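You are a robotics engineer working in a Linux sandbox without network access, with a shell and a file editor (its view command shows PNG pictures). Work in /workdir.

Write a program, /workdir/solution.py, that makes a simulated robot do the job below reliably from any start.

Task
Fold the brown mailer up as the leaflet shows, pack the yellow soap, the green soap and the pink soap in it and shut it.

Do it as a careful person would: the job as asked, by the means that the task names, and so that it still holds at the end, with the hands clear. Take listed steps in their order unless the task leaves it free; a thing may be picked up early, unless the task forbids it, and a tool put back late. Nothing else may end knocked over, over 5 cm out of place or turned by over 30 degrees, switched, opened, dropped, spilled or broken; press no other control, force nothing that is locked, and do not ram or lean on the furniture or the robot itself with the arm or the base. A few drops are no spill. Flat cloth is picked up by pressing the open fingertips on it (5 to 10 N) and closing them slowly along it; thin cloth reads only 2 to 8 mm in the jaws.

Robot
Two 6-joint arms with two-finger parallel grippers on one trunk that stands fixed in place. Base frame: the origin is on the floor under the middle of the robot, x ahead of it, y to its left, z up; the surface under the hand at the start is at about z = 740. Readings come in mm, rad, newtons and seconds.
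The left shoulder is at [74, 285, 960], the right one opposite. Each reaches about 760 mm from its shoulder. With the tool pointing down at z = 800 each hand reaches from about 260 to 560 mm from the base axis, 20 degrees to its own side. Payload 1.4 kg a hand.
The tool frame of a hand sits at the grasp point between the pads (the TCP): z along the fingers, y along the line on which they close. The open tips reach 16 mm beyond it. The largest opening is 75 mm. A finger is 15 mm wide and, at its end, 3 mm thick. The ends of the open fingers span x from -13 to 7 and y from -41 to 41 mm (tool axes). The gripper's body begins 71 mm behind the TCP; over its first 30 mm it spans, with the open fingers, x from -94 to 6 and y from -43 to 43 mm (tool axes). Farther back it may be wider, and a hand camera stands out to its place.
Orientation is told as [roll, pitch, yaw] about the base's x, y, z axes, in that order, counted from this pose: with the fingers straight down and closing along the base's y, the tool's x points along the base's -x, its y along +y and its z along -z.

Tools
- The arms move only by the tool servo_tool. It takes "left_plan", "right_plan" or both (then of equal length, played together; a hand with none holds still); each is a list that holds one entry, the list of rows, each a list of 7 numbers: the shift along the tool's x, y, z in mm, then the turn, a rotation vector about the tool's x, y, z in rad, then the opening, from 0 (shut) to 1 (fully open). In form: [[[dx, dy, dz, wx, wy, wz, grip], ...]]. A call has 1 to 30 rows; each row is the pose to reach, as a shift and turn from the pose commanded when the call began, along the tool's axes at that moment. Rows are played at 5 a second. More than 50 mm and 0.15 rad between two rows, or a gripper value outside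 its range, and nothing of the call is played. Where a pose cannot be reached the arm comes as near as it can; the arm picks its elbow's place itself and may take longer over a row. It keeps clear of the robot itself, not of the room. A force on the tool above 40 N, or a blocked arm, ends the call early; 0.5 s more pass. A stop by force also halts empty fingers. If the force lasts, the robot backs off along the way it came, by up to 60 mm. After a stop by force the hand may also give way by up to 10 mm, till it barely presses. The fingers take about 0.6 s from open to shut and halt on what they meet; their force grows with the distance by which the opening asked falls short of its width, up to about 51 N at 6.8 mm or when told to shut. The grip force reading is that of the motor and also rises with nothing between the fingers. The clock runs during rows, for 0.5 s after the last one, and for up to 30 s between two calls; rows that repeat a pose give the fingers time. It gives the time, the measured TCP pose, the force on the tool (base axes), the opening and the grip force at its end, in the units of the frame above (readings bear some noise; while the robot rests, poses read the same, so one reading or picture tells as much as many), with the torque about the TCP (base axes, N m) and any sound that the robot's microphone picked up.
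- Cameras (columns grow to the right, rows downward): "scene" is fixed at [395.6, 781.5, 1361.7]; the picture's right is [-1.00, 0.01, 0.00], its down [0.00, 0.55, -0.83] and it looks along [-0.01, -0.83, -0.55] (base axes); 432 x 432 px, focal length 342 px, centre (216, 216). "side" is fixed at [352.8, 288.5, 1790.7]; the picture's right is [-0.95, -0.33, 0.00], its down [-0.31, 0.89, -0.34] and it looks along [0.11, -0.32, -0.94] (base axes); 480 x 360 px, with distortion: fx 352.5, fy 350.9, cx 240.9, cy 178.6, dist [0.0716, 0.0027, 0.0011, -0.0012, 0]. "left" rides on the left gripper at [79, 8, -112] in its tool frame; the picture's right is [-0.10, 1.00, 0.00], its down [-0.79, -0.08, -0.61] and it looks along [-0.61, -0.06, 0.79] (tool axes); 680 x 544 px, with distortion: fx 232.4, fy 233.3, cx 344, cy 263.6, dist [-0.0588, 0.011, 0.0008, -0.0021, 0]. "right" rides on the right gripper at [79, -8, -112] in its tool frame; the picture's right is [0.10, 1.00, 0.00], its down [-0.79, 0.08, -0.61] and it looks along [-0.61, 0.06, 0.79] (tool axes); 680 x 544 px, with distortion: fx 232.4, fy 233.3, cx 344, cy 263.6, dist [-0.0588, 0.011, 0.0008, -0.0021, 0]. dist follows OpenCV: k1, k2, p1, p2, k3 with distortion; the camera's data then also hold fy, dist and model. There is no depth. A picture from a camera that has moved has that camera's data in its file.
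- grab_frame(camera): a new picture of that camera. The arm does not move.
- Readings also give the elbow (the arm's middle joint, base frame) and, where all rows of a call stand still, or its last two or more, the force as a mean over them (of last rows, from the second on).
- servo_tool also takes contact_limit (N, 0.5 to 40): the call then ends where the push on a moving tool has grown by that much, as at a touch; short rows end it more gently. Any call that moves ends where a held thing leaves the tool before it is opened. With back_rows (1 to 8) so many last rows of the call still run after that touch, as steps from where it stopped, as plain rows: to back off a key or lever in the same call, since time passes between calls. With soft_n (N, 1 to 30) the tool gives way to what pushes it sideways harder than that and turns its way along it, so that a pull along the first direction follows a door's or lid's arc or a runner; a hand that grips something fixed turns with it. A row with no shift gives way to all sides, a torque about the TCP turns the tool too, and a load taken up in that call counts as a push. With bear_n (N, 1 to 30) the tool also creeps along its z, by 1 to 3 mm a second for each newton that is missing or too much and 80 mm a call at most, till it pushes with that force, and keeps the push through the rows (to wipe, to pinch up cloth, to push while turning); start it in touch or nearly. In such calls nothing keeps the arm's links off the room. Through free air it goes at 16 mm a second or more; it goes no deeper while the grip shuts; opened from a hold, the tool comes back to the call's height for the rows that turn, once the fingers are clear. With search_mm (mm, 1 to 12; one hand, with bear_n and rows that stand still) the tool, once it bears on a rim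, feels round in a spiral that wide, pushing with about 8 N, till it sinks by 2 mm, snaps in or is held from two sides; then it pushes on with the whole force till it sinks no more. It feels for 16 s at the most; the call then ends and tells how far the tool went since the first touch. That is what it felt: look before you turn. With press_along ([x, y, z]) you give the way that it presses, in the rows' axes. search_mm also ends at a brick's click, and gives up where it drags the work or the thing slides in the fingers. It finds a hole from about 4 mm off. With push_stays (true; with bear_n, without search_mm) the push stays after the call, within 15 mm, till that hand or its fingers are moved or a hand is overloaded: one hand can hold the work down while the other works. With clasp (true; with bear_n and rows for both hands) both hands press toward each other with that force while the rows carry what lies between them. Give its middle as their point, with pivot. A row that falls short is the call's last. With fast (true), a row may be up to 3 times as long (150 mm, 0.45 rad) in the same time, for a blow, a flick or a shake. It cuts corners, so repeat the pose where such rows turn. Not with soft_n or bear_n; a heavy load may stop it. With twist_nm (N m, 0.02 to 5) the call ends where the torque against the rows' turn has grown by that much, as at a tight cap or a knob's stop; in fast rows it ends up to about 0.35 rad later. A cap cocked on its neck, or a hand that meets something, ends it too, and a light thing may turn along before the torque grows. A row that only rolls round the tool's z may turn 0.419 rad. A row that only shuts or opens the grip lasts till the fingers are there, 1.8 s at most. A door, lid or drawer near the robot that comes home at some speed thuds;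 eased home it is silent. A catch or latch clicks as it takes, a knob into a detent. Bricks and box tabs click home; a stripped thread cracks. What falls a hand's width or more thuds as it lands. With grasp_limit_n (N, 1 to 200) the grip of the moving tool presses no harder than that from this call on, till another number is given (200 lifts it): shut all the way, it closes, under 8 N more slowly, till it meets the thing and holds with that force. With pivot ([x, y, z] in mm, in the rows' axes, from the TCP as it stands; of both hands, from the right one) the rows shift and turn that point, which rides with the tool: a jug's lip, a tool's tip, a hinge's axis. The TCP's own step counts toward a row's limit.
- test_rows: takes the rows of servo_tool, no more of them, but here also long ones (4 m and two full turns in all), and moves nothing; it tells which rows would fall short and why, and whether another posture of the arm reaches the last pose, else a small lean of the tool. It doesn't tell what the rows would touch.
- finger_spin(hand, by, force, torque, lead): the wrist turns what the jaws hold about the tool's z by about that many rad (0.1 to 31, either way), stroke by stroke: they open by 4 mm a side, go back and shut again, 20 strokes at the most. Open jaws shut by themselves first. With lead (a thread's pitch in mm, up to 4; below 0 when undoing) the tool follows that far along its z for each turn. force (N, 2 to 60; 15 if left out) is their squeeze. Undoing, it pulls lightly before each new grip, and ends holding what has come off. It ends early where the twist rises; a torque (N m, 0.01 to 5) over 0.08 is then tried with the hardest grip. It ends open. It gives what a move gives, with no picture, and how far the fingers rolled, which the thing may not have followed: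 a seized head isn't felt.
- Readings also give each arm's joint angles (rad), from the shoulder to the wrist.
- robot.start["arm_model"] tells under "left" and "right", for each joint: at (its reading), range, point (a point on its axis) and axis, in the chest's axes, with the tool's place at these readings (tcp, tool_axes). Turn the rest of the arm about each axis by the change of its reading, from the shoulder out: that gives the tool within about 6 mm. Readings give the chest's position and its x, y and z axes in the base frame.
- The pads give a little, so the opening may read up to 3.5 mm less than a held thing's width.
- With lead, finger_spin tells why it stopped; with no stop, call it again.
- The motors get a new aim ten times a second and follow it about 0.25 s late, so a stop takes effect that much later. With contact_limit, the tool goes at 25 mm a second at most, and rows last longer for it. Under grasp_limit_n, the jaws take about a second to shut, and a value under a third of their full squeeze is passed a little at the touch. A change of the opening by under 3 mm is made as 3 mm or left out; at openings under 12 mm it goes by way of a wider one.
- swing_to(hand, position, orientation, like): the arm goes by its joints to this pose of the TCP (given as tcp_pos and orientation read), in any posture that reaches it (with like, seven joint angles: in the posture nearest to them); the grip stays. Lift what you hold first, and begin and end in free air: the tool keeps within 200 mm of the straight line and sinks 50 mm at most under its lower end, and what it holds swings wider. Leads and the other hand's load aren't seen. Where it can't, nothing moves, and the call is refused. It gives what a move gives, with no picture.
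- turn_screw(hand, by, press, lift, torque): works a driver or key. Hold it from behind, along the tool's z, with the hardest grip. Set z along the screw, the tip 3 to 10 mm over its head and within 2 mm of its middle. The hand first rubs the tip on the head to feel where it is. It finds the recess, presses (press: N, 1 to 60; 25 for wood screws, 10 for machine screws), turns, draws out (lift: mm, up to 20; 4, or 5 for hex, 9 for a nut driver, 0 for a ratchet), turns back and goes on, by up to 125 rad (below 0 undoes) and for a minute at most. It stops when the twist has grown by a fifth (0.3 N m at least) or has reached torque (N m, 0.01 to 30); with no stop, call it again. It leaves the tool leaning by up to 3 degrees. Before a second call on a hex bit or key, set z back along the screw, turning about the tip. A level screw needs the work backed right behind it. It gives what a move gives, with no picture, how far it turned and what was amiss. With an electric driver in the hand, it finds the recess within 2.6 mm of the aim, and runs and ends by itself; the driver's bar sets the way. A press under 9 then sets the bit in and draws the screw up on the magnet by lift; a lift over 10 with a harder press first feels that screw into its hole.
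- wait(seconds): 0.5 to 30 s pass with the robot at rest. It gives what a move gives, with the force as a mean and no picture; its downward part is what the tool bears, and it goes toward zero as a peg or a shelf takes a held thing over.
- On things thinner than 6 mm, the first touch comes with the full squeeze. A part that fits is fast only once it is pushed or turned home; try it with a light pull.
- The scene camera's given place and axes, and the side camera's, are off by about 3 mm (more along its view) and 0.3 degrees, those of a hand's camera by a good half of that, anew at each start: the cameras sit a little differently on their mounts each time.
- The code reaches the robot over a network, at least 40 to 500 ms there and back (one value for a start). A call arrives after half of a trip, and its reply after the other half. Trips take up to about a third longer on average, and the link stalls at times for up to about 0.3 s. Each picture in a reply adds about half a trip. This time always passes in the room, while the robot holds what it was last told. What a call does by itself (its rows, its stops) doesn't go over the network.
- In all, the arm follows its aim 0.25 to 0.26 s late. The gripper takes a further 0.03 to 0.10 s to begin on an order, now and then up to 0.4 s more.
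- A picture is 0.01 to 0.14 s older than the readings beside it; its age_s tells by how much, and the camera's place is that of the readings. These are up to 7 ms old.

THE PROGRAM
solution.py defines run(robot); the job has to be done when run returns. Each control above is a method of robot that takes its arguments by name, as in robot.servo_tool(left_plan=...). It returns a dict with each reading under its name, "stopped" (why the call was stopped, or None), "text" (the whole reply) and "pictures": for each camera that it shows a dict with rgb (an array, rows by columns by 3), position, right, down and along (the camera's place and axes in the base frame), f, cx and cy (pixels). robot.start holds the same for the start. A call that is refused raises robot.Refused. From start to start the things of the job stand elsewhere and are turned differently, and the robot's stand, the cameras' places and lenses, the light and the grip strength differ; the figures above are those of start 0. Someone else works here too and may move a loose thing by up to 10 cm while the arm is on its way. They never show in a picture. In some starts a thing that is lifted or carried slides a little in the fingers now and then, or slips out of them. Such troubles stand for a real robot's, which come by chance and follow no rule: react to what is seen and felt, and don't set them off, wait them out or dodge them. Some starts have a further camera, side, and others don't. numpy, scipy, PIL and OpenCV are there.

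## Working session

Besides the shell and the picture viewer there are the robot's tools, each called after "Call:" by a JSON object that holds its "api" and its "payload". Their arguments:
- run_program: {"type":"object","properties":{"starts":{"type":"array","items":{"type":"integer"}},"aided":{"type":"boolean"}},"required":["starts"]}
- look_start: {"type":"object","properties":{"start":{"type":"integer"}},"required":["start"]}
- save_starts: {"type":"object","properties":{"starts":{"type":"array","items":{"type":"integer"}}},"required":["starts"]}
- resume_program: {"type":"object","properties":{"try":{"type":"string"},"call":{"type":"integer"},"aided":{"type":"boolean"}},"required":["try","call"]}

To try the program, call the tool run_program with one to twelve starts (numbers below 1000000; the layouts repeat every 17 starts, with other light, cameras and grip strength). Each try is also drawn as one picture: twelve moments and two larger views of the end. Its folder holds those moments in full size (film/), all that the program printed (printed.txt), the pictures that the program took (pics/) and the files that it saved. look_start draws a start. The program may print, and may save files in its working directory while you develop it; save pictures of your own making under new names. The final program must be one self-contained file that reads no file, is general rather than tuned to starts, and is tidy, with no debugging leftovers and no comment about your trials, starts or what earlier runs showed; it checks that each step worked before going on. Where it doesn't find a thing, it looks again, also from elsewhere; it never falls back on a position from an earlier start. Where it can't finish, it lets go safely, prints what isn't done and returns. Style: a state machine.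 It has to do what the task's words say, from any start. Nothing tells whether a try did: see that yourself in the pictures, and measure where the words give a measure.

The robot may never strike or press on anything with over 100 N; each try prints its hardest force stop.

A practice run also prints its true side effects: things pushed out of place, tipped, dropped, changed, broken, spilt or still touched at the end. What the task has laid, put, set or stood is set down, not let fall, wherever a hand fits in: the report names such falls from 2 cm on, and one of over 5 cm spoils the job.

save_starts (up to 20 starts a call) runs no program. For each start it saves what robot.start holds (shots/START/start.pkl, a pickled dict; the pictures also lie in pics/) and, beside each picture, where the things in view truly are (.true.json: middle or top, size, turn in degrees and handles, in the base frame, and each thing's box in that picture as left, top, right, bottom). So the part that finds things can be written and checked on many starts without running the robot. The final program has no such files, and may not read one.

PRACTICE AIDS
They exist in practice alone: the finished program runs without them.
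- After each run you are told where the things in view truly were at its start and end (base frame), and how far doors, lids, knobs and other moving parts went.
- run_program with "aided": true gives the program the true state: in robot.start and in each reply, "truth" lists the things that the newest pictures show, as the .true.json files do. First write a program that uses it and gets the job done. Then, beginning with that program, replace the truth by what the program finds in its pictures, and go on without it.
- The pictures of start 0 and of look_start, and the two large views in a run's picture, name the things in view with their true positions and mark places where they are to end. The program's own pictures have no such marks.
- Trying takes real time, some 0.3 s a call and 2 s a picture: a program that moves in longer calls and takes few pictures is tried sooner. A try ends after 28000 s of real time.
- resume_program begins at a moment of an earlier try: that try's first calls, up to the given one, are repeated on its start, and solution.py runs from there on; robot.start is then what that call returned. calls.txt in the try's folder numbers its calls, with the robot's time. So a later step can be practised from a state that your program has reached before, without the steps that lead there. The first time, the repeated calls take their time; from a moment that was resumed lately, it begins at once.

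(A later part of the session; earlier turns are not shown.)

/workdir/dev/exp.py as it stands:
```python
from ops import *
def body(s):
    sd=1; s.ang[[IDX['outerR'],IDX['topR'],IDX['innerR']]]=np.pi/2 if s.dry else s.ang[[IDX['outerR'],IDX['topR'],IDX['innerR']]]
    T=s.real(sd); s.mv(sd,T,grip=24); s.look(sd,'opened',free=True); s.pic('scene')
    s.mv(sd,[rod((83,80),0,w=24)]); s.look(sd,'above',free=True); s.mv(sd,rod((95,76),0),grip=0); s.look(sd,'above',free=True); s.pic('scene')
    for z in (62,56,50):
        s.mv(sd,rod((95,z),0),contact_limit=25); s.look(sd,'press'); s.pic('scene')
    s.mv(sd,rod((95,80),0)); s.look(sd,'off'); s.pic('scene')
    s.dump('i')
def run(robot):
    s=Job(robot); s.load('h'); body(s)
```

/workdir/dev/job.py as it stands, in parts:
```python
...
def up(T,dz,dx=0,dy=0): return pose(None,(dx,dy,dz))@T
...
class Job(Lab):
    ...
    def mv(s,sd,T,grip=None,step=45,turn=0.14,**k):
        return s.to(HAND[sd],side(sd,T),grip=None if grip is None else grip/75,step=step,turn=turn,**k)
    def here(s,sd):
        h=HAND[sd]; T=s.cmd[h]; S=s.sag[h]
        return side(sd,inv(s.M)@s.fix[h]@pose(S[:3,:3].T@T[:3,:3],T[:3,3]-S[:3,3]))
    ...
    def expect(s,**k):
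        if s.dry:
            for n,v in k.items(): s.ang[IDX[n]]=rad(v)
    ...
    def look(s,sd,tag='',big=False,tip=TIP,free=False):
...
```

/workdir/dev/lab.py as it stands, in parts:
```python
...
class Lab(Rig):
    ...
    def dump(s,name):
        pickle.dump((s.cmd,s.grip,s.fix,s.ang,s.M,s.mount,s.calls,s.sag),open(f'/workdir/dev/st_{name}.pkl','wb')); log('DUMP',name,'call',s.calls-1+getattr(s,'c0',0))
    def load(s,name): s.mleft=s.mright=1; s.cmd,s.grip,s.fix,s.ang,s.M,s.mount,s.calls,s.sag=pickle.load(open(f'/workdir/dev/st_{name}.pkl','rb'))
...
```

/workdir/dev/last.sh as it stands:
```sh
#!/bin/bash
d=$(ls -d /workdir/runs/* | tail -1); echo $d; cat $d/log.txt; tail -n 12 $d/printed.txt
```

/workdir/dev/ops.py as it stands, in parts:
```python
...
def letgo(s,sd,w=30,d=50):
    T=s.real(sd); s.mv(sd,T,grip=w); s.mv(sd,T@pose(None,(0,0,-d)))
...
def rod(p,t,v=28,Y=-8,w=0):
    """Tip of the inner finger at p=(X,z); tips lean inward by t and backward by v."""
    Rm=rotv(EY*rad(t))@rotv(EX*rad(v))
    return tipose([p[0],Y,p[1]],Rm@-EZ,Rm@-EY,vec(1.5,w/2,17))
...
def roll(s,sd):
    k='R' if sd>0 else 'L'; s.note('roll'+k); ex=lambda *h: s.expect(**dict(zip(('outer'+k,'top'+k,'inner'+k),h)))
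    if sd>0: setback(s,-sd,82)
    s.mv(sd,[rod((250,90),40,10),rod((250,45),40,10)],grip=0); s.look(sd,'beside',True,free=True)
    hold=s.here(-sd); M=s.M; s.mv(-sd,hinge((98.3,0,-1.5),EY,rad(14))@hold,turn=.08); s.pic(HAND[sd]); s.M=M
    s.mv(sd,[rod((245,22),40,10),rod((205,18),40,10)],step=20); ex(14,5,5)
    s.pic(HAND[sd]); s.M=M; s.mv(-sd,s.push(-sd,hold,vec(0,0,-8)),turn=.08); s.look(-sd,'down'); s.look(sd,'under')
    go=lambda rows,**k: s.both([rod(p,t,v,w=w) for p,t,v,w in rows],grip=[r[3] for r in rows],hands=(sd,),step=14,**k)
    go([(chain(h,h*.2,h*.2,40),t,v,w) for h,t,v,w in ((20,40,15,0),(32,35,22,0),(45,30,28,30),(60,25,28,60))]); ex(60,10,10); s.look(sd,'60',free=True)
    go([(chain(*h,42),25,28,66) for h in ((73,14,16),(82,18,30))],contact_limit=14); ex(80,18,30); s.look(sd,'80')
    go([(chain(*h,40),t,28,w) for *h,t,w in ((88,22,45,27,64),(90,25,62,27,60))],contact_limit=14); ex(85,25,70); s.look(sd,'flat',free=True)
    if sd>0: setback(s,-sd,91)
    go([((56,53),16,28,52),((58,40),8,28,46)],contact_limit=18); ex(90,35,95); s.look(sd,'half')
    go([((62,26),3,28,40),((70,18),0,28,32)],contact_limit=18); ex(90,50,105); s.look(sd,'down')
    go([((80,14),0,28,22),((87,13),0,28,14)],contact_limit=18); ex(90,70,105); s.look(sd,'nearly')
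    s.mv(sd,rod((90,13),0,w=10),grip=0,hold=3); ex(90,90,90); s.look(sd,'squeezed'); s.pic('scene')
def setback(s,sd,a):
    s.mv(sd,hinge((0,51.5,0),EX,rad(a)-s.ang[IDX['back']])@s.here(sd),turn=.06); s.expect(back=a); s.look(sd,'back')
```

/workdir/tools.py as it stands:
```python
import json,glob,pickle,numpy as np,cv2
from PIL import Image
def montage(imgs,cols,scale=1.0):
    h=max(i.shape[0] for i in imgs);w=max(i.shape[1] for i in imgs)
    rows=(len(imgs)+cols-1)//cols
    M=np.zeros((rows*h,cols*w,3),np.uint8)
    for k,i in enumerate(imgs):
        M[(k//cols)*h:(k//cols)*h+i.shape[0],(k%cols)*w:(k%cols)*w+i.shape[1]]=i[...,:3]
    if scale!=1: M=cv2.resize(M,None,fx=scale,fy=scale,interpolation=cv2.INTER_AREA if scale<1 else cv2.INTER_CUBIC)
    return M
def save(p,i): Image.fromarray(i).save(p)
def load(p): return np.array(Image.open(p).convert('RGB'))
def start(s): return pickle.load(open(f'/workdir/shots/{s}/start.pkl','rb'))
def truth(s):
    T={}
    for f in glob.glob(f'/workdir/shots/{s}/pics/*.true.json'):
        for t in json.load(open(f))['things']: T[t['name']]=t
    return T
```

```bash
cd /workdir; cat dev/track.py dev/dbg.py dev/dry.py dev/t5.py dev/show.py; cat runs/059*/log.txt | tail -40; ls runs | tail -3; cat shots/0/pics/000_scene.true.json | head -c 3000
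```

```text
from model import *
from scipy.ndimage import gaussian_filter1d
NH = len(NAMES)

class View:
    """A picture, with the grippers masked out; fix is the world-frame correction of the camera's pose."""
    def __init__(s, cam, hands, own=None, fix=None):
        s.cam, s.own = cam, own
        s.img = cv2.GaussianBlur(cam.rgb.astype(np.float32), (0, 0), 0.6)
        s.fix = np.eye(4) if fix is None else fix.copy()
        s.centre = hands[own][0][:3, 3] if own else cam.p
        block = np.zeros(cam.rgb.shape[:2], np.uint8)
        for h, (T, width, fix_h) in hands.items():
            parts = hand_parts(width)
            layer = np.zeros_like(block)
            for part in (parts[:-1] if h == own else parts):
                P = apply(T if h == own else inv(s.fix) @ fix_h @ T, part)
                P = P[(P - cam.p) @ cam.R[:, 2] > 5]
                if len(P) > 2:
                    cv2.fillConvexPoly(layer, cv2.convexHull(np.clip(cam.project(P), -2000, 3000).astype(np.int32)), 1)
            block |= cv2.dilate(layer, np.ones((5, 5), np.uint8))
        s.block = block
    def eye(s): return apply(s.fix, s.cam.p)
    def project(s, P): return s.cam.project(apply(inv(s.fix), P))
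    def colours(s, uv):
        uv = uv.astype(np.float32)
        return (cv2.remap(s.img, uv[..., 0], uv[..., 1], cv2.INTER_LINEAR, borderMode=cv2.BORDER_REPLICATE),
                cv2.remap(s.block, uv[..., 0], uv[..., 1], cv2.INTER_NEAREST, borderMode=cv2.BORDER_CONSTANT, borderValue=1))

def rim(view, F):
    """The cut edges that the camera should see: sample numbers, places on the near face, picture places and normals."""
    k = np.nonzero(RIM_HINGE == 0)[0]
    eye = view.eye(); G = F[RIM_PANEL[k]]
    P = np.einsum('nij,nj->ni', G[:, :3, :3], RIM_P[k]) + G[:, :3, 3]
    out = np.einsum('nij,nj->ni', G[:, :3, :3], RIM_OUT[k]); nz = G[:, :3, 2]
    sight = eye - P; dist = np.linalg.norm(sight, axis=1); sight /= dist[:, None]
    face = (nz * sight).sum(1)
    P = P + nz * (HALF * np.sign(face))[:, None]
    hits = cast(F, eye, P); hits[RIM_PANEL[k], np.arange(len(k))] = np.inf
    uv = view.project(P)
    tg = view.project(P + np.cross(nz, out)) - uv
    scale = np.linalg.norm(tg, axis=1)
    n = np.c_[tg[:, 1], -tg[:, 0]] / np.maximum(scale, 1e-6)[:, None]
    n *= np.sign(((view.project(P + out) - uv) * n).sum(1))[:, None]
    H, W = view.block.shape
    ahead = -sight @ (view.fix[:3, :3] @ view.cam.R[:, 2])
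    ok = (hits.min(0) > 1 - 1.0 / dist) & (np.abs(face) > 0.12) & (ahead > 0.4) & (scale > 0.12)
    ok &= (uv[:, 0] > 3) & (uv[:, 0] < W - 4) & (uv[:, 1] > 3) & (uv[:, 1] < H - 4)
    beyond = cast(F, eye, P + 5 * out); beyond[RIM_PANEL[k], np.arange(len(k))] = np.inf
    on_card = np.isfinite(beyond.min(0)) | (RIM_PANEL[k] == 0)
    cut_seen = (out * sight).sum(1) * view.cam.f[0] / dist * 2 * HALF > 0.8
    return k[ok], P[ok], uv[ok], n[ok], on_card[ok], cut_seen[ok], scale[ok]

def find_edges(view, F, reach):
    k, P, uv, n, on_card, cut_seen, scale = rim(view, F)
    if len(k) == 0: return None
    s = np.arange(-reach - 4, reach + 4.01, 0.5)
    line = uv[:, None] + n[:, None] * s[None, :, None]
    tg = np.c_[-n[:, 1], n[:, 0]][:, None] * np.clip(scale, 0.6, 2)[:, None, None]
    C, blocked = view.colours(line)
    C = (C + view.colours(line + tg)[0] + view.colours(line - tg)[0]) / 3
    inside, outside = C[:, 3:-13], C[:, 13:-3]
    warm = lambda c: (c[..., 0] - c[..., 2]) / (c[..., 0] + c[..., 2] + 20)
    level = np.maximum(inside[..., 0], outside[..., 0]) + 25
    drop = -2 * gaussian_filter1d(C[..., 0] - 0.35 * C[..., 2], 1.2, axis=1, order=1)[:, 8:-8] / level
    is_card = np.clip((warm(inside) - 0.03) / 0.08, 0, 1)
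    to_mat = np.clip((0.02 - np.minimum(warm(outside), warm(C[:, 16:]))) / 0.08, 0, 1)
    score = np.where(on_card[:, None], np.where(cut_seen[:, None], drop, np.abs(drop) * 0.7), np.maximum(drop, 0) * (0.4 + 1.6 * to_mat)) * is_card
    free = cv2.dilate(blocked, np.ones((1, 9), np.uint8))[:, 8:-8] == 0
    s = s[8:-8]
    peak = np.zeros_like(free); peak[:, 1:-1] = (score[:, 1:-1] >= score[:, :-2]) & (score[:, 1:-1] > score[:, 2:])
    score = np.where(free & peak & (score > 0.02), np.sqrt(np.clip(score / 0.15, 0, 1)), 0)
    best = np.argsort(-score, axis=1)[:, :4]
    return dict(k=k, P=P, uv=uv, n=n, off=s[best], w=np.take_along_axis(score, best, 1), seen=free[:, len(s) // 2])

def shift(x, centre): return pose(rotv(x[3:]), centre + x[:3] - rotv(x[3:]) @ centre)

def fit(views, T, ang, box_sd, ang_sd, cam_sd, reaches=(16, 10, 6, 4, 3)):
    """Fits the box's pose, its hinges and the cameras to the edges; each sd is that of the prior (0: fixed)."""
    sd = np.r_[box_sd, ang_sd, np.concatenate(cam_sd)].astype(float)
    free = sd > 0
    x = np.zeros(len(sd)); T0, ang0, fix0 = T.copy(), np.array(ang, float), [v.fix.copy() for v in views]
    for reach in reaches:
        F = frames(T, ang)
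        axes = np.einsum('kij,kj->ki', F[:, :3, :3], AXIS); piv = np.einsum('kij,kj->ki', F[:, :3, :3], PIVOT) + F[:, :3, 3]
        Js, offs, ws, found = [], [], [], []
        for i, v in enumerate(views):
            e = find_edges(v, F, reach); found.append(e)
            if e is None: continue
            P, n = e['P'], e['n']
            g = np.stack([((v.project(P + 0.1 * a) - e['uv']) * n).sum(1) * 10 for a in np.eye(3)], 1)
            J = np.zeros((len(P), len(sd)))
            J[:, :3], J[:, 3:6] = g, np.cross(P - T[:3, 3], g)
            J[:, 6:6 + NH] = np.einsum('nki,ki->nk', np.cross(P[:, None] - piv, g[:, None]), axes) * MOVES[RIM_PANEL[e['k']]]
            c = 6 + NH + 6 * i
            J[:, c:c + 3], J[:, c + 3:c + 6] = -g, -np.cross(P - apply(v.fix, v.centre), g)
            Js.append(J); offs.append(e['off']); ws.append(e['w'])
        if not Js: break
        J, off, w = np.vstack(Js)[:, free], np.vstack(offs), np.vstack(ws)
        d = np.zeros(free.sum()); prior = 1 / sd[free] ** 2
        for width in np.geomspace(reach * 0.7, max(0.8, reach * 0.2), 6):
            r = off - (J @ d)[:, None]
            like = w * np.exp(-0.5 * (r / width) ** 2)
            share = like / (like.sum(1, keepdims=True) + 0.15) * w
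            tot = share.sum(1); aim = (share * off).sum(1) / (tot + 1e-9)
            wt = tot / (4 * max(1.0, width / 2) ** 2)
            Hs = (J * wt[:, None]).T @ J + np.diag(prior)
            d = np.linalg.solve(Hs, J.T @ (wt * aim) - prior * x[free])
        x[free] += d
        T = shift(x[:6], T0[:3, 3]) @ T0; ang = ang0 + x[6:6 + NH]
        for i, v in enumerate(views):
            v.fix = shift(x[6 + NH + 6 * i:][:6], apply(fix0[i], v.centre)) @ fix0[i]
    post = np.zeros(len(sd))
    if Js: post[free] = np.sqrt(np.diag(np.linalg.inv(Hs)))
    F = frames(T, ang); hit, seen = np.zeros((len(views), NH)), np.zeros((len(views), NH))
    for i, v in enumerate(views):
        e = find_edges(v, F, 3)
        if e is None: continue
        good = (e['w'] * (np.abs(e['off']) <= 1.5)).max(1)
        np.add.at(hit[i], RIM_PANEL[e['k']], good * e['seen']); np.add.at(seen[i], RIM_PANEL[e['k']], e['seen'])
    return dict(T=T, ang=ang, sd=post, hit=hit, seen=seen, x=x)

def nominal_mount(h):
    s = 1 if h == 'left' else -1
    U, _, V = np.linalg.svd(np.array([[-0.0977 * s, -0.787, -0.6092], [0.9952, -0.0771 * s, -0.0598 * s], [0, -0.6122, 0.7907]]))
    return pose(U @ V, (79, 8 * s, -112))

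def find_mount(h, cam, width):
    """Where the hand camera sits on its gripper, from the outline of the open fingers; and the share of it seen."""
    zo, zi = np.arange(12, -45, -4.0), np.arange(10, -22, -4.0)
    yo = np.interp(-zo, [-12, 8, 12, 44], [2.88, 6.45, 7.25, 20.66])
    xi = vec(-9.2, -12.9, -16.3, -19.1, -21.7, -24.1, -26.5, -29.4)
    P, D, G = [], [], []
    for s in (-1, 1):
        y = s * width / 2 - 0.2
        for z, t, dt in zip(zo, yo, np.gradient(yo, zo)): P.append((6.8, y + s * t, z)); D.append((0, s, 0)); G.append((0, s * dt, 1))
        for z, x in zip(zi, xi): P.append((x, y, z)); D.append((-1, 0, 0)); G.append((0.8, 0, 1))
        for _ in range(2): P.append((6.3, y + s * 1.1, 15.4)); D.append((0, 0, 1)); G.append((0, 1, 0))
    P, D, G = np.array(P), np.array(D), np.array(G)
    N = nominal_mount(h); cam = cam.placed(N); img = cam.rgb.astype(np.float32).sum(2); x = np.zeros(3)
    for reach in (7, 4, 2):
        cam.p = N[:3, 3] + x
        uv = cam.project(P); t = cam.project(P + 0.5 * G) - uv
        n = np.c_[t[:, 1], -t[:, 0]] / np.linalg.norm(t, axis=1)[:, None]
        n *= np.sign(((cam.project(P + 0.1 * D) - uv) * n).sum(1))[:, None]
        s = np.arange(-reach - 2, reach + 2.01, 0.1)
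        L = (uv[:, None] + n[:, None] * s[None, :, None]).astype(np.float32)
        rise = gaussian_filter1d(cv2.remap(img, L[..., 0], L[..., 1], cv2.INTER_LINEAR), 7, axis=1, order=1)[:, 20:-20] * 10
        off, w = s[20:-20][rise.argmax(1)], np.clip(rise.max(1) / 40, 0, 1) ** 2
        J = -np.stack([((cam.project(P + 0.1 * a) - uv) * n).sum(1) * 10 for a in np.eye(3)], 1)
        d = np.zeros(3)
        for soft in (3, 2, 1, 0.5, 0.5):
            ww = w / (1 + ((off - J @ d) / soft) ** 2)
            d = np.linalg.solve((J * ww[:, None]).T @ J + 0.02 * np.eye(3), J.T @ (ww * off) - 0.02 * x)
        x += d
    return pose(N[:3, :3], N[:3, 3] + x), ww.mean()
from track import *
from PIL import Image
import pickle
TN={'front wall':'front','back wall':'back','lid':'lid','tuck flap':'tuck'}
for s,k in (('left','L'),('right','R')):
    for a,b in (('front ear','fear'),('back ear','bear'),('lid wing','wing'),('outer wall','outer'),('wall top','top'),('inner wall','inner')): TN[s+' '+a]=b+k
def log(*a):
    with open('log.txt','a') as f: print(*a,file=f)
np.set_printoptions(precision=1,suppress=True,linewidth=200)
def true_state(truth,ang=None):
    ang=np.zeros(NH) if ang is None else ang.copy()
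    for n,t in truth.items():
        if n in TN: ang[IDX[TN[n]]]=rad(t['now'])
    m=truth.get('brown mailer')
    T=None if m is None else pose(rotv(EZ*rad(m['yaw'])),m['centre'][:2]+[741.5 if m["centre"][2]<743 else m["centre"][2]])
    return T,ang
def tstr(truth):
    m=truth.get('brown mailer')
    return (f"box({m['centre'][0]:.0f},{m['centre'][1]:.0f},{m['centre'][2]:.0f},{m['yaw']:.0f}) tilt={m['tilt']} " if m else '')+' '.join(f"{TN[n]}={t['now']:.0f}" for n,t in sorted(truth.items(),key=lambda a:IDX.get(TN.get(a[0]),0)) if n in TN)
def astr(ang): return ' '.join(f'{n}={deg(a):.0f}' for n,a in zip(NAMES[1:],ang[1:]))
def overlay(v,T,ang,z=2):
    im=cv2.resize((255*(v.cam.rgb/255.)**.8).astype(np.uint8),None,fx=z,fy=z,interpolation=cv2.INTER_CUBIC)
    e=find_edges(v,frames(T,ang),3)
    if e is not None:
        good=(e['w']*(np.abs(e['off'])<=1.5)).max(1)
        for p,g,s in zip(e['uv'],good,e['seen']):
            if s: cv2.circle(im,tuple(np.round((p+.5)*z-.5).astype(int).tolist()),1,(0,255,0) if g>0.3 else (255,0,0),-1)
    return im
def imsave(p,i): Image.fromarray(i).save(p)
from plan import *
import dbg,lab,job,collections
class Fake:
    dry=True
    class Refused(Exception): pass
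    def __init__(s,M):
        s.T={'left':tool([273,30,985]),'right':tool([338,-204,953])}; s.w={h:75 for h in SIDES}; s.M=M; s.t=0; s.tag=''; s.rep=collections.OrderedDict(); s.start=s.reply(); s.frames=[]; s.n=0
    def reply(s):
        r=dict(text='',stopped=None,time_s=s.t)
        for h in SIDES: r.update({h+'_tcp_pos':s.T[h][:3,3],h+'_orientation':to_rpy(s.T[h][:3,:3]),h+'_gripper_width':s.w[h],h+'_wrist_force':np.zeros(3),h+'_grip_force':0})
        return r
    def wait(s,seconds): s.t+=seconds; return s.reply()
    def servo_tool(s,left_plan=None,right_plan=None,**k):
        P={h:p[0] for h,p in (('left',left_plan),('right',right_plan)) if p}; T0=dict(s.T); n=len(next(iter(P.values()))); s.n+=1
        worst={}
        for i in range(n):
            for h,p in P.items(): s.T[h]=T0[h]@pose(rotv(p[i][3:6]),p[i][:3]); s.w[h]=p[i][6]*75
            if i%2 and i<n-1: continue
            M=s.job.M
            for h in P:
                r=gaps(h,inv(M)@s.T[h],s.w[h],s.job.ang,M,tipfree=1); o='left' if h=='right' else 'right'
                vals=dict(marg=r['margin'],plate=r['body'],low=r['low'],other=balls_gap(r['B'],arm_balls(o,s.T[o],s.w[o])),**dict(zip(NAMES,r['per'])))
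                for k_,v in vals.items(): worst[k_]=min(worst.get(k_,999),v)
        s.rep[(s.n,s.tag,''.join(h[0] for h in P))]=worst; s.t+=n*.2+.7
        s.frames.append((s.n,s.job.ang.copy(),[(inv(s.job.M)@s.T[h],s.w[h]) for h in SIDES]))
        return s.reply()
def dry(fn,Ms,lim=4,only=None):
    lab.log=job.log=lambda *a:None
    reps=[]
    for M in Ms:
        f=Fake(M); g=job.Job(f); g.M=M; fn(g); reps.append(f.rep)
    for key in reps[0]:
        if only and key[1] not in only: continue
        out=[]
        for k in reps[0][key]:
            v=[r[key][k] for r in reps if key in r]
            if min(v)<(8 if k in('marg','plate','low','other') else lim): out.append(f"{k}:{[round(x) for x in v] if k in ('marg','plate','other') else round(min(v))}")
        if out: print(*key,' '.join(out))
    print('time',f.t,'calls',f.n)
    return f
from dry import *
import exp,sys
def fn(g):
    g.pic=g.dump=lambda *a:None
    if len(sys.argv)>1:
        g.load(sys.argv[1]); g.fix={h:np.eye(4) for h in SIDES}; g.sag={h:np.eye(4) for h in SIDES}; g.robot.T=dict(g.cmd); g.robot.w={h:g.grip[h]*75 for h in SIDES}
    exp.body(g)
dry(fn,[BM(371,-9,-105)])
import sys; sys.path.insert(0,'/workdir')
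from tools import *
a=sys.argv[1:]
d=sorted(glob.glob('/workdir/runs/*'))[-1]
if a and a[0].startswith('r'): d=glob.glob(f'/workdir/runs/{a.pop(0)[1:]}*')[0]
fs=sorted(glob.glob(d+'/v*.png'))
if a: fs=[fs[int(i)] for i in a]
ims=[load(f) for f in fs]
ims=[i[:400,40:640] if i.shape[0]==544 else (i[16:416] if i.shape[0]==432 else i) for i in ims]
for f,i in zip(fs,ims): cv2.putText(i,f[-7:-4],(4,16),0,.6,(255,255,0),2)
save('/workdir/tmp/m.png',montage(ims,min(3,len(ims))))
== rollR t=237 call=180
v00 back l [92.8 37.5 35.9] F [-2.5 -2.7  2.3] w2 hit0.57 d 4.3 box(408,2,743,-93) tilt=1 front=87 back=84 lid=-2 fearL=96 bearL=95
v01 beside r [242.5  -3.3  39.1] F [0.5 0.1 1.2] w0 hit0.65 d 6.5 sag [ 6.4  0.6 -0.5] box(408,2,743,-93) tilt=1 front=87 back=84 lid=-2 fearL=96 bearL=95 outerR=1
v04 down l [94.6 37.5 35.7] F [-5.5 -1.1  4.1] w2 hit0.55 d 5.1 box(417,0,742,-88) back=84 lid=-2 fearL=95 bearL=91 outerL=1 outerR=14 topR=10 innerR=9
v05 under r [202.1 -32.3  12.6] F [ 3.1  1.9 -1.5] w0 hit0.50 d 4.1 box(417,0,742,-88) back=84 lid=-2 fearL=95 bearL=91 outerL=1 outerR=14 topR=10 innerR=9
v06 60 r [166.2  -0.4  84.7] F [ 0.7 -0.  -2.7] w60 hit0.51 d 5.3 sag [1.  0.4 1.2] box(414,-1,741,-89) back=83 fearL=95 bearL=92 outerL=1 fearR=96 outerR=65 topR=7 innerR=6
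v07 80 r [114.8  -8.2  89.5] F [ 3.8 -2.6  1.6] w66 hit0.53 d 1.5 box(414,-1,741,-89) fearL=95 bearL=92 outerL=1 fearR=96 bearR=92 outerR=91 topR=14 innerR=11
v08 flat r [82.6 -8.1 63.9] F [ 1.8 -0.2  3.5] w62 hit0.58 d 2.7 sag [ 1.2  1.6 -1. ] box(414,-1,741,-89) back=83 fearL=95 bearL=92 outerL=1 fearR=96 bearR=92 outerR=91 topR=64 innerR=12
v09 back l [95.3 34.4 32.5] F [-1.3  0.9  5.1] w2 hit0.54 d 1.8 box(414,-1,741,-89) back=90 fearL=95 bearL=92 outerL=1 fearR=96 bearR=93 outerR=90 topR=64 innerR=12
v10 half r [76.3 -5.4 41. ] F [ 2.8 -4.1  3.9] w46 hit0.43 d 4.2 box(414,-1,741,-89) front=87 fearL=95 bearL=93 outerL=1 fearR=96 bearR=92 outerR=90 topR=98 innerR=22
v11 down r [84.5 -4.1 19.3] F [ 3.2 -1.8  3.7] w30 hit0.53 d 0.6 box(414,-1,741,-89) front=87 back=90 fearL=95 bearL=93 outerL=1 fearR=94 bearR=92 outerR=90 topR=99 innerR=57
v12 nearly r [93.5 -4.5 18.2] F [ 1.4 -1.7 12.7] w14 hit0.51 d 2.4 box(414,0,741,-89) back=90 fearL=95 bearL=93 outerL=1 fearR=92 bearR=91 outerR=90 topR=71 innerR=102
v13 squeezed r [97.4 -7.9 15.2] F [ 3.6 -8.3  9.6] w8 hit0.66 d 1.8 box(414,0,742,-88) back=91 fearL=95 bearL=92 outerL=1 fearR=90 bearR=90 outerR=90 topR=69 innerR=111
DUMP h call 208
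058_start0
059_start0
060_start0
{"time_s": 0.0, "things": [{"name": "brown mailer", "centre": [371.0, -9.0, 741.0], "size": [196.0, 103.0, 3.0], "yaw": -105.0, "tilt": 0, "foot_top_z": [740.0, 743.0], "box": [195, 222, 245, 269]}, {"name": "yellow soap", "centre": [337.0, 270.0, 748.0], "size": [42.0, 64.0, 17.0], "yaw": -115.0, "tilt": 0, "foot_top_z": [740.0, 757.0], "box": [224, 305, 257, 331]}, {"name": "brown mailer inside", "top": [375.0, -10.0, 743.0], "size": [152.0, 76.0], "yaw": -105.0}, {"name": "green soap", "centre": [333.0, -352.0, 748.0], "size": [42.0, 64.0, 17.0], "yaw": -125.0, "tilt": 0, "foot_top_z": [740.0, 757.0], "box": [220, 179, 240, 192]}, {"name": "pink soap", "centre": [510.0, -338.0, 748.0], "size": [42.0, 64.0, 17.0], "yaw": -106.0, "tilt": 0, "foot_top_z": [740.0, 757.0], "box": [173, 182, 193, 193]}, {"name": "brown mailer right inner wall", "centre": [320.0, -201.0, 741.0], "handles": [[315.0, -224.0, 741.0]], "moves": "turns", "axis": [-0.97, 0.26, 0.0], "pivot": [328.0, -171.0, 741.0], "now": -0.0, "shut_open": [90.0, 0.0], "box": [220, 202, 251, 215]}, {"name": "brown mailer right wall top", "centre": [329.0, -168.0, 741.0], "moves": "turns", "axis": [-0.97, 0.26, 0.0], "pivot": [330.0, -165.0, 741.0], "now": -0.0, "shut_open": [90.0, 0.0], "box": [219, 211, 248, 216]}, {"name": "brown mailer right outer wall", "centre": [338.0, -134.0, 741.0], "moves": "turns", "axis": [-0.97, 0.26, 0.0], "pivot": [346.0, -104.0, 741.0], "now": -0.0, "shut_open": [90.0, 0.0], "box": [214, 212, 249, 227]}, {"name": "brown mailer right back ear", "centre": [420.0, -143.0, 741.0], "handles": [[412.0, -159.0, 741.0]], "moves": "turns", "axis": [-0.97, 0.26, 0.0], "pivot": [428.0, -122.0, 741.0], "now": 0.0, "shut_open": [90.0, 0.0], "box": [195, 213, 216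, 223]}, {"name": "brown mailer front wall", "centre": [291.0, 12.0, 741.0], "moves": "turns", "axis": [0.26, 0.97, 0.0], "pivot": [321.0, 4.0, 741.0], "now": 0.0, "shut_open": [90.0, 0.0], "box": [233, 227, 265, 272]}, {"name": "brown mailer right front ear", "centre": [262.0, -102.0, 741.0], "handles": [[262.0, -119.0, 741.0]], "moves": "turns", "axis": [-0.97, 0.26, 0.0], "pivot": [266.0, -79.0, 741.0], "now": -0.0, "shut_open": [90.0, 0.0], "box": [246, 219, 265, 230]}, {"name": "brown mailer left front ear", "centre": [322.0, 126.0, 741.0], "handles": [[330.0, 141.0, 741.0]], "moves": "turns", "axis": [0.97, -0.26, 0.0], "pivot": [315.0, 104.0, 741.0], "now": -0.0, "shut_open": [90.0, 0.0], "box": [230, 268, 255, 283]}, {"name": "brown mailer right lid wing", "centre": [502.0, -157.0, 741.0], "handles": [[506.0, -182.0, 741.0]], "moves": "turns", "axis": [-0.97, 0.26, 0.0], "pivot": [506.0, -134.0, 741.0], "now": 0.0, "shut_open": [90.0, 0.0], "box": [166, 210, 193, 221]}, {"name": "brown mailer left outer wall", "centre": [404.0, 117.0, 741.0], "moves": "turns", "axis": [0.97, -0.26, 0.0], "pivot": [396.0, 86.0, 741.0], "now": -0.0, "shut_open": [90.0, 0.0], "box": [187, 262, 232, 286]}, {"name": "brown mai
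```

View /workdir/start0/pics/000_scene.png

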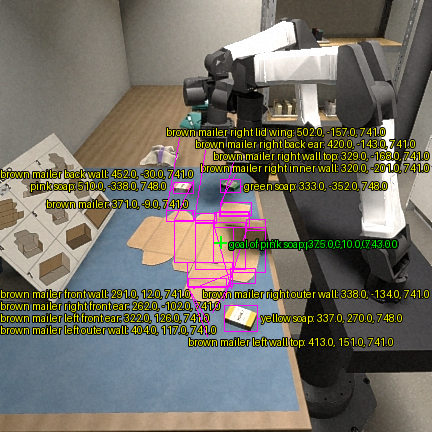

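```bash
cd /workdir; python3 dev/show.py r059 10 11 12 13 14; cat runs/060*/log.txt; ls runs/059*; ls runs/059*/film
```

```text
v00 opened r [93.6 -9.1 14.1] F [-0.3 -0.5  1.1] w24 hit0.63 d 1.7 sag [ 1.5 -0.4 -0.3] box(414,-1,741,-88) front=87 back=91 fearL=95 bearL=92 outerL=1 fearR=90 bearR=89 outerR=89 topR=73 innerR=96
v02 above r [89.6 -3.6 73. ] F [-0.7  0.  -2.6] w25 hit0.49 d 9.0 sag [-1.6 -0.2  2.4] box(418,-5,741,-86) fearL=95 bearL=89 fearR=90 bearR=90 outerR=53 topR=55 innerR=61
v03 above r [94.6 -7.9 71.7] F [-2.2  3.7  0.1] w0 hit0.49 d 4.1 sag [1.8 0.4 3. ] box(418,-5,741,-86) back=91 fearL=95 bearL=89 fearR=90 bearR=90 outerR=52 topR=54 innerR=60
v05 press r [94.3 -7.2 65.2] F [ 0.3 -0.4  2.4] w0 hit0.50 d 1.0 box(418,-5,741,-86) back=91 fearL=95 bearL=89 fearR=90 bearR=90 outerR=51 topR=56 innerR=62
v07 press r [94.3 -7.4 64.8] F [ 0.2 -2.  14.1] w0 hit0.47 d 2.4 box(418,-5,742,-86) back=91 fearL=95 bearL=89 fearR=90 bearR=90 outerR=51 topR=56 innerR=63
v09 press r [94.1 -7.7 64.9] F [  1.9 -10.2  27.4] w0 hit0.47 d 4.1 box(418,-5,742,-86) back=91 fearL=95 bearL=89 fearR=93 bearR=90 outerR=51 topR=56 innerR=63
v11 off r [94.  -3.9 74.2] F [-0.1  0.6 -2.6] w0 hit0.49 d 6.5 box(418,-5,741,-86) back=91 fearL=95 bearL=89 fearR=94 bearR=90 outerR=51 topR=54 innerR=60
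DUMP i call 228
calls.txt
d00.pkl
d01.pkl
d04.pkl
d05.pkl
d06.pkl
d07.pkl
d08.pkl
d09.pkl
d10.pkl
d11.pkl
d12.pkl
d13.pkl
film
film.png
log.txt
pics
printed.txt
rec.pkl
solution.py
v00.png
v01.png
v02.png
v03.png
v04.png
v05.png
v06.png
v07.png
v08.png
v09.png
v10.png
v11.png
v12.png
v13.png
v14.png
00_237s.png
01_237s.png
02_250s.png
03_250s.png
04_250s.png
05_265s.png
06_265s.png
07_265s.png
08_265s.png
09_265s.png
10_266s.png
11_266s.png
```

View /workdir/tmp/m.png

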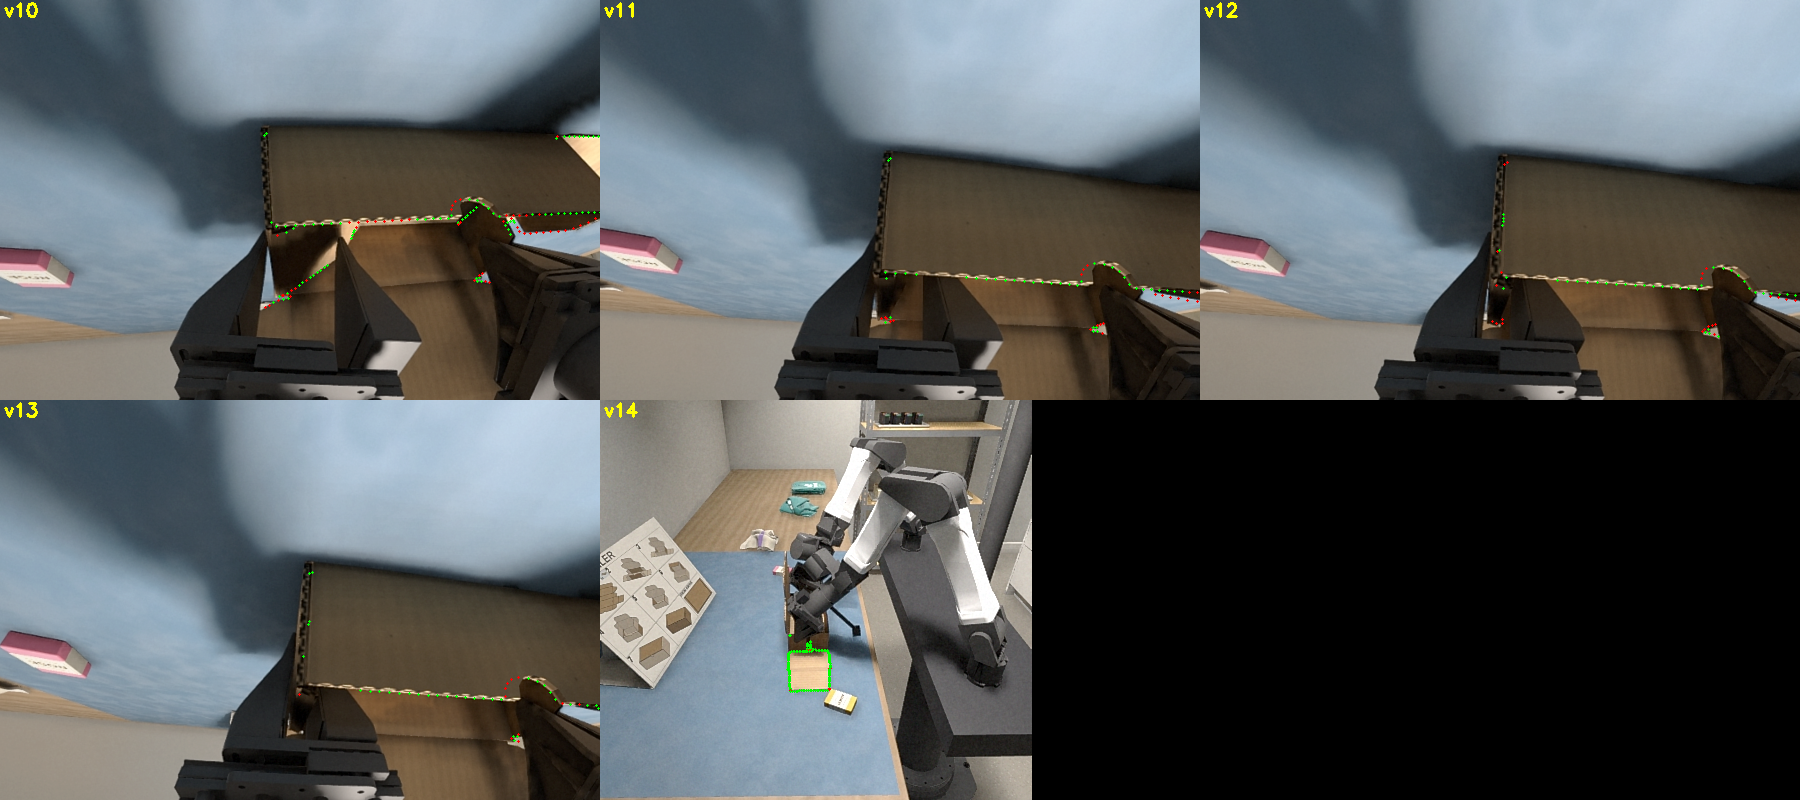

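```bash
cd /workdir; cat > dev/exp.py <<'E'
from ops import *
def body(s):
    sd=1
    T=s.here(sd); s.mv(sd,T,grip=0,grasp_limit_n=8,hold=2); s.look(sd,'light')
    for dz in (4,8,12):
        s.mv(sd,up(T,-dz),step=4,hold=1); s.look(sd,'down')
    s.mv(sd,up(T,-6),grip=20); s.look(sd,'open'); s.pic('scene')
def run(robot):
    s=Job(robot); s.load('h'); body(s)
E
```

```text
(no output)
```

Call:
{"api": "resume_program", "payload": {"try": "059", "call": 208, "aided": true}}

```text
refused: try: one of 049_start0, 050_start0, 051_start0, 052_start0, 053_start0, 054_start0, 055_start0, 056_start0, 057_start0, 058_start0, 059_start0, 060_start0
```

```bash
cd /workdir; dev/last.sh
```

```text
/workdir/runs/060_start0
v00 opened r [93.6 -9.1 14.1] F [-0.3 -0.5  1.1] w24 hit0.63 d 1.7 sag [ 1.5 -0.4 -0.3] box(414,-1,741,-88) front=87 back=91 fearL=95 bearL=92 outerL=1 fearR=90 bearR=89 outerR=89 topR=73 innerR=96
v02 above r [89.6 -3.6 73. ] F [-0.7  0.  -2.6] w25 hit0.49 d 9.0 sag [-1.6 -0.2  2.4] box(418,-5,741,-86) fearL=95 bearL=89 fearR=90 bearR=90 outerR=53 topR=55 innerR=61
v03 above r [94.6 -7.9 71.7] F [-2.2  3.7  0.1] w0 hit0.49 d 4.1 sag [1.8 0.4 3. ] box(418,-5,741,-86) back=91 fearL=95 bearL=89 fearR=90 bearR=90 outerR=52 topR=54 innerR=60
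v05 press r [94.3 -7.2 65.2] F [ 0.3 -0.4  2.4] w0 hit0.50 d 1.0 box(418,-5,741,-86) back=91 fearL=95 bearL=89 fearR=90 bearR=90 outerR=51 topR=56 innerR=62
v07 press r [94.3 -7.4 64.8] F [ 0.2 -2.  14.1] w0 hit0.47 d 2.4 box(418,-5,742,-86) back=91 fearL=95 bearL=89 fearR=90 bearR=90 outerR=51 topR=56 innerR=63
v09 press r [94.1 -7.7 64.9] F [  1.9 -10.2  27.4] w0 hit0.47 d 4.1 box(418,-5,742,-86) back=91 fearL=95 bearL=89 fearR=93 bearR=90 outerR=51 topR=56 innerR=63
v11 off r [94.  -3.9 74.2] F [-0.1  0.6 -2.6] w0 hit0.49 d 6.5 box(418,-5,741,-86) back=91 fearL=95 bearL=89 fearR=94 bearR=90 outerR=51 topR=54 innerR=60
DUMP i call 228
```

Call:
{"api": "resume_program", "payload": {"try": "059_start0", "call": 208, "aided": true}}

```text
start 0: the program ran to its end; ended at 274 s after 11 calls; force stops 0; side effects: order box is still touched; order box left back ear is still touched; order box right inner is still touched; order box lid is still touched; picture: runs/061_start0/film.png
truly, at the start (base frame, mm): brown mailer middle [371.0, -9.0, 741.0], turned -105.0 degrees; yellow soap middle [337.0, 270.0, 748.0], turned -115.0 degrees; brown mailer inside top [375.0, -10.0, 743.0], turned -105.0 degrees; green soap middle [333.0, -352.0, 748.0], turned -125.0 degrees; pink soap middle [510.0, -338.0, 748.0], turned -106.0 degrees; brown mailer right inner wall middle [320.0, -201.0, 741.0], turned to -0.0 degrees (shut 90.0, open 0.0); brown mailer right wall top middle [329.0, -168.0, 741.0], turned to -0.0 degrees (shut 90.0, open 0.0); brown mailer right outer wall middle [338.0, -134.0, 741.0], turned to -0.0 degrees (shut 90.0, open 0.0); brown mailer right back ear middle [420.0, -143.0, 741.0], turned to 0.0 degrees (shut 90.0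, open 0.0); brown mailer front wall middle [291.0, 12.0, 741.0], turned to 0.0 degrees (shut 90.0, open 0.0); brown mailer right front ear middle [262.0, -102.0, 741.0], turned to -0.0 degrees (shut 90.0, open 0.0); brown mailer left front ear middle [322.0, 126.0, 741.0], turned to -0.0 degrees (shut 90.0, open 0.0); brown mailer right lid wing middle [502.0, -157.0, 741.0], turned to 0.0 degrees (shut 90.0, open 0.0); brown mailer left outer wall middle [404.0, 117.0, 741.0], turned to -0.0 degrees (shut 90.0, open 0.0); brown mailer back wall middle [452.0, -30.0, 741.0], turned to -0.0 degrees (shut 90.0, open 0.0); brown mailer left wall top middle [413.0, 151.0, 741.0], turned to -0.0 degrees (shut 90.0, open 0.0)
truly, at the end (base frame, mm): brown mailer middle [414.0, 0.0, 741.0], turned -88.0 degrees; yellow soap middle [336.0, 271.0, 748.0], turned -115.0 degrees; green soap middle [333.0, -352.0, 748.0], turned -125.0 degrees; pink soap middle [510.0, -338.0, 748.0], turned -106.0 degrees; brown mailer right outer wall middle [417.0, -99.0, 773.0], turned to 89.7 degrees (shut 90.0, open 0.0); brown mailer left back ear middle [440.0, 95.0, 771.0], turned to 92.4 degrees (shut 90.0, open 0.0); brown mailer right inner wall middle [417.0, -92.0, 775.0], turned to 100.4 degrees (shut 90.0, open 0.0); brown mailer right front ear middle [387.0, -96.0, 772.0], turned to 89.6 degrees (shut 90.0, open 0.0); brown mailer right wall top middle [417.0, -95.0, 805.0], turned to 79.8 degrees (shut 90.0, open 0.0); brown mailer left front ear middle [382.0, 92.0, 772.0], turned to 95.4 degrees (shut 90.0, open 0.0); brown mailer left outer wall middle [410.0, 130.0, 742.0], turned to 0.6 degrees (shut 90.0, open 0.0); brown mailer left lid wing middle [465.0, 111.0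, 854.0], turned to 0.0 degrees (shut 90.0, open 0.0); brown mailer left wall top middle [409.0, 165.0, 742.0], turned to 0.0 degrees (shut 90.0, open 0.0); brown mailer back wall middle [465.0, 1.0, 773.0], turned to 90.7 degrees (shut 90.0, open 0.0); brown mailer front wall middle [362.0, -2.0, 773.0], turned to 88.5 degrees (shut 90.0, open 0.0); brown mailer right lid wing middle [472.0, -109.0, 854.0], turned to -0.3 degrees (shut 90.0, open 0.0)
truly, parts that move: brown mailer right inner wall turns from 90 (shut) to 0 (open) degrees: -0 at the start, -0 to 110.9 on the way, 100.4 at the end; brown mailer right wall top turns from 90 (shut) to 0 (open) degrees: -0 at the start, -0 to 79.8 on the way, 79.8 at the end; brown mailer right outer wall turns from 90 (shut) to 0 (open) degrees: -0 at the start, -0 to 90.3 on the way, 89.7 at the end; brown mailer right back ear turns from 90 (shut) to 0 (open) degrees: 0 at the start, 0 to 0 on the way, 0 at the end; brown mailer front wall turns from 90 (shut) to 0 (open) degrees: 0 at the start, 0 to 88.5 on the way, 88.5 at the end; brown mailer right front ear turns from 90 (shut) to 0 (open) degrees: -0 at the start, -0 to 89.8 on the way, 89.6 at the end; brown mailer left front ear turns from 90 (shut) to 0 (open) degrees: -0 at the start, -0 to 95.4 on the way, 95.4 at the end; brown mailer right lid wing turns from 90 (shut) to 0 (open) degrees: 0 at the start, -0.3 to 0 on the way, -0.3 at the end
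```

```bash
cd /workdir; dev/last.sh
```

```text
/workdir/runs/061_start0
v00 light r [97.3 -8.2 15.6] F [ 2.5 -5.   8.7] w9 hit0.65 d 0.4 box(414,0,741,-88) front=87 back=91 fearL=95 bearL=92 outerL=1 fearR=90 outerR=90 topR=70 innerR=110
   > heard: click
v01 down r [96.9 -8.  12.7] F [ 2.6 -6.9 12.3] w9 hit0.65 d 1.3 box(414,0,741,-88) front=88 back=91 fearL=95 bearL=92 outerL=1 fearR=90 outerR=90 topR=80 innerR=101
v02 down r [97.4 -7.3  9. ] F [ 1.1 -4.5 14.5] w9 hit0.57 d 0.2 box(414,0,741,-88) front=88 back=91 fearL=95 bearL=92 outerL=1 fearR=90 outerR=90 topR=80 innerR=101
v03 down r [97.5 -6.6  5.9] F [ 1.  -5.5 15.6] w9 hit0.56 d 0.1 box(414,0,741,-88) front=88 back=91 fearL=95 bearL=92 outerL=1 fearR=90 outerR=90 topR=80 innerR=101
v04 open r [99.5 -5.   5.8] F [ 1.4 -1.   5.9] w20 hit0.52 d 2.7 box(414,0,741,-88) front=88 back=91 fearL=95 bearL=92 outerL=1 fearR=90 outerR=90 topR=80 innerR=100
```

```bash
cd /workdir; python3 - <<'E'
import re
p='dev/ops.py'; t=open(p).read()
t=t.replace("""    s.mv(sd,rod((90,13),0,w=10),grip=0,hold=3); ex(90,90,90); s.look(sd,'squeezed'); s.pic('scene')
""","""    s.mv(sd,rod((90,15),0,w=10),grip=0,hold=3,grasp_limit_n=8); ex(90,90,90); s.look(sd,'squeezed'); click(s,sd)
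def click(s,sd):
    T=s.here(sd); s.mv(sd,[T,up(T,-10)],step=4,grip=0,grasp_limit_n=8,hold=1); s.look(sd,'clicked')
    s.mv(sd,up(T,-3),grasp_limit_n=200,hold=2); s.look(sd,'holds')
""")
open(p,'w').write(t)
E
cat > dev/exp.py <<'E'
from ops import *
def body(s):
    s.expect(outerR=90,topR=90,innerR=90)
    click(s,1); letgo(s,-1,34,60); s.look(-1,'let go',free=True); s.dump('j')
    s.mv(-1,rod((150,130),10,10),grip=0)
    roll(s,-1); s.dump('k'); s.pic('scene')
def run(robot):
    s=Job(robot); s.load('h'); body(s)
E
cd dev; python3 t5.py h
```

```text
1  r lid:2 fearR:-6 bearR:-6 wingR:1 outerR:-9 topR:-8 innerR:-3
2  r lid:2 fearR:-6 bearR:-5 wingR:1 outerR:-9 topR:-8 innerR:-2
7 rollL r lid:2 fearR:-9 bearR:-4 wingR:1 outerR:-11 topR:-11 innerR:-9
9 rollL r lid:3 fearR:-10 bearR:-3 wingR:2 outerR:-8 topR:-11 innerR:-9
10 rollL l innerL:2
12 rollL l innerL:-9
13 rollL l outerL:2 topL:3 innerL:-5
14 rollL l outerL:2 topL:3 innerL:-4
15 rollL l fearL:2 outerL:1 topL:2 innerL:-6
16 rollL l fearL:-6 outerL:-5 topL:-5 innerL:-6
17 rollL l fearL:-6 bearL:-1 outerL:-5 topL:-5 innerL:-5
18 rollL l fearL:-6 bearL:3 outerL:-5 topL:-5 innerL:-5
time 26.6 calls 18
```

Call:
{"api": "resume_program", "payload": {"try": "059_start0", "call": 208, "aided": true}}

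```text
start 0: the program ran to its end; ended at 302 s after 36 calls; force stops 0; side effects: order box right side is still touched; order box right inner is still touched; order box left side is still touched; order box left inner is still touched; picture: runs/062_start0/film.png
truly, at the start (base frame, mm): brown mailer middle [371.0, -9.0, 741.0], turned -105.0 degrees; yellow soap middle [337.0, 270.0, 748.0], turned -115.0 degrees; brown mailer inside top [375.0, -10.0, 743.0], turned -105.0 degrees; green soap middle [333.0, -352.0, 748.0], turned -125.0 degrees; pink soap middle [510.0, -338.0, 748.0], turned -106.0 degrees; brown mailer right inner wall middle [320.0, -201.0, 741.0], turned to -0.0 degrees (shut 90.0, open 0.0); brown mailer right wall top middle [329.0, -168.0, 741.0], turned to -0.0 degrees (shut 90.0, open 0.0); brown mailer right outer wall middle [338.0, -134.0, 741.0], turned to -0.0 degrees (shut 90.0, open 0.0); brown mailer right back ear middle [420.0, -143.0, 741.0], turned to 0.0 degrees (shut 90.0, open 0.0); brown mailer front wall middle [291.0, 12.0, 741.0], turned to 0.0 degrees (shut 90.0, open 0.0); brown mailer right front ear middle [262.0, -102.0, 741.0], turned to -0.0 degrees (shut 90.0, open 0.0); brown mailer left front ear middle [322.0, 126.0, 741.0], turned to -0.0 degrees (shut 90.0, open 0.0); brown mailer right lid wing middle [502.0, -157.0, 741.0], turned to 0.0 degrees (shut 90.0, open 0.0); brown mailer left outer wall middle [404.0, 117.0, 741.0], turned to -0.0 degrees (shut 90.0, open 0.0); brown mailer back wall middle [452.0, -30.0, 741.0], turned to -0.0 degrees (shut 90.0, open 0.0); brown mailer left wall top middle [413.0, 151.0, 741.0], turned to -0.0 degrees (shut 90.0, open 0.0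)
truly, at the end (base frame, mm): brown mailer middle [411.0, -4.0, 742.0], turned -87.0 degrees; yellow soap middle [336.0, 271.0, 748.0], turned -115.0 degrees; green soap middle [333.0, -352.0, 748.0], turned -125.0 degrees; pink soap middle [510.0, -338.0, 748.0], turned -106.0 degrees; brown mailer left outer wall middle [405.0, 94.0, 773.0], turned to 90.0 degrees (shut 90.0, open 0.0); brown mailer right outer wall middle [416.0, -102.0, 773.0], turned to 90.1 degrees (shut 90.0, open 0.0); brown mailer left inner wall middle [406.0, 88.0, 776.0], turned to 111.2 degrees (shut 90.0, open 0.0); brown mailer right inner wall middle [416.0, -95.0, 775.0], turned to 99.2 degrees (shut 90.0, open 0.0); brown mailer right front ear middle [386.0, -100.0, 772.0], turned to 89.6 degrees (shut 90.0, open 0.0); brown mailer left front ear middle [376.0, 90.0, 772.0], turned to 89.5 degrees (shut 90.0, open 0.0); brown mailer left back ear middle [435.0, 93.0, 772.0], turned to 89.5 degrees (shut 90.0, open 0.0); brown mailer left wall top middle [406.0, 91.0, 806.0], turned to 68.9 degrees (shut 90.0, open 0.0); brown mailer right wall top middle [416.0, -98.0, 805.0], turned to 81.3 degrees (shut 90.0, open 0.0); brown mailer front wall middle [358.0, -7.0, 773.0], turned to 88.3 degrees (shut 90.0, open 0.0); brown mailer left lid wing middle [461.0, 109.0, 854.0], turned to -0.9 degrees (shut 90.0, open 0.0); brown mailer back wall middle [463.0, -1.0, 773.0], turned to 88.5 degrees (shut 90.0, open 0.0)
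truly, parts that move: brown mailer right inner wall turns from 90 (shut) to 0 (open) degrees: -0 at the start, -0 to 110.9 on the way, 99.2 at the end; brown mailer right wall top turns from 90 (shut) to 0 (open) degrees: -0 at the start, -0 to 81.4 on the way, 81.3 at the end; brown mailer right outer wall turns from 90 (shut) to 0 (open) degrees: -0 at the start, -0 to 90.3 on the way, 90.1 at the end; brown mailer right back ear turns from 90 (shut) to 0 (open) degrees: 0 at the start, 0 to 89.7 on the way, 89.7 at the end; brown mailer front wall turns from 90 (shut) to 0 (open) degrees: 0 at the start, 0 to 88.3 on the way, 88.3 at the end; brown mailer right front ear turns from 90 (shut) to 0 (open) degrees: -0 at the start, -0 to 89.8 on the way, 89.6 at the end; brown mailer left front ear turns from 90 (shut) to 0 (open) degrees: -0 at the start, -0 to 95.4 on the way, 89.5 at the end; brown mailer right lid wing turns from 90 (shut) to 0 (open) degrees: 0 at the start, -0.1 to 0 on the way, -0.1 at the end
```

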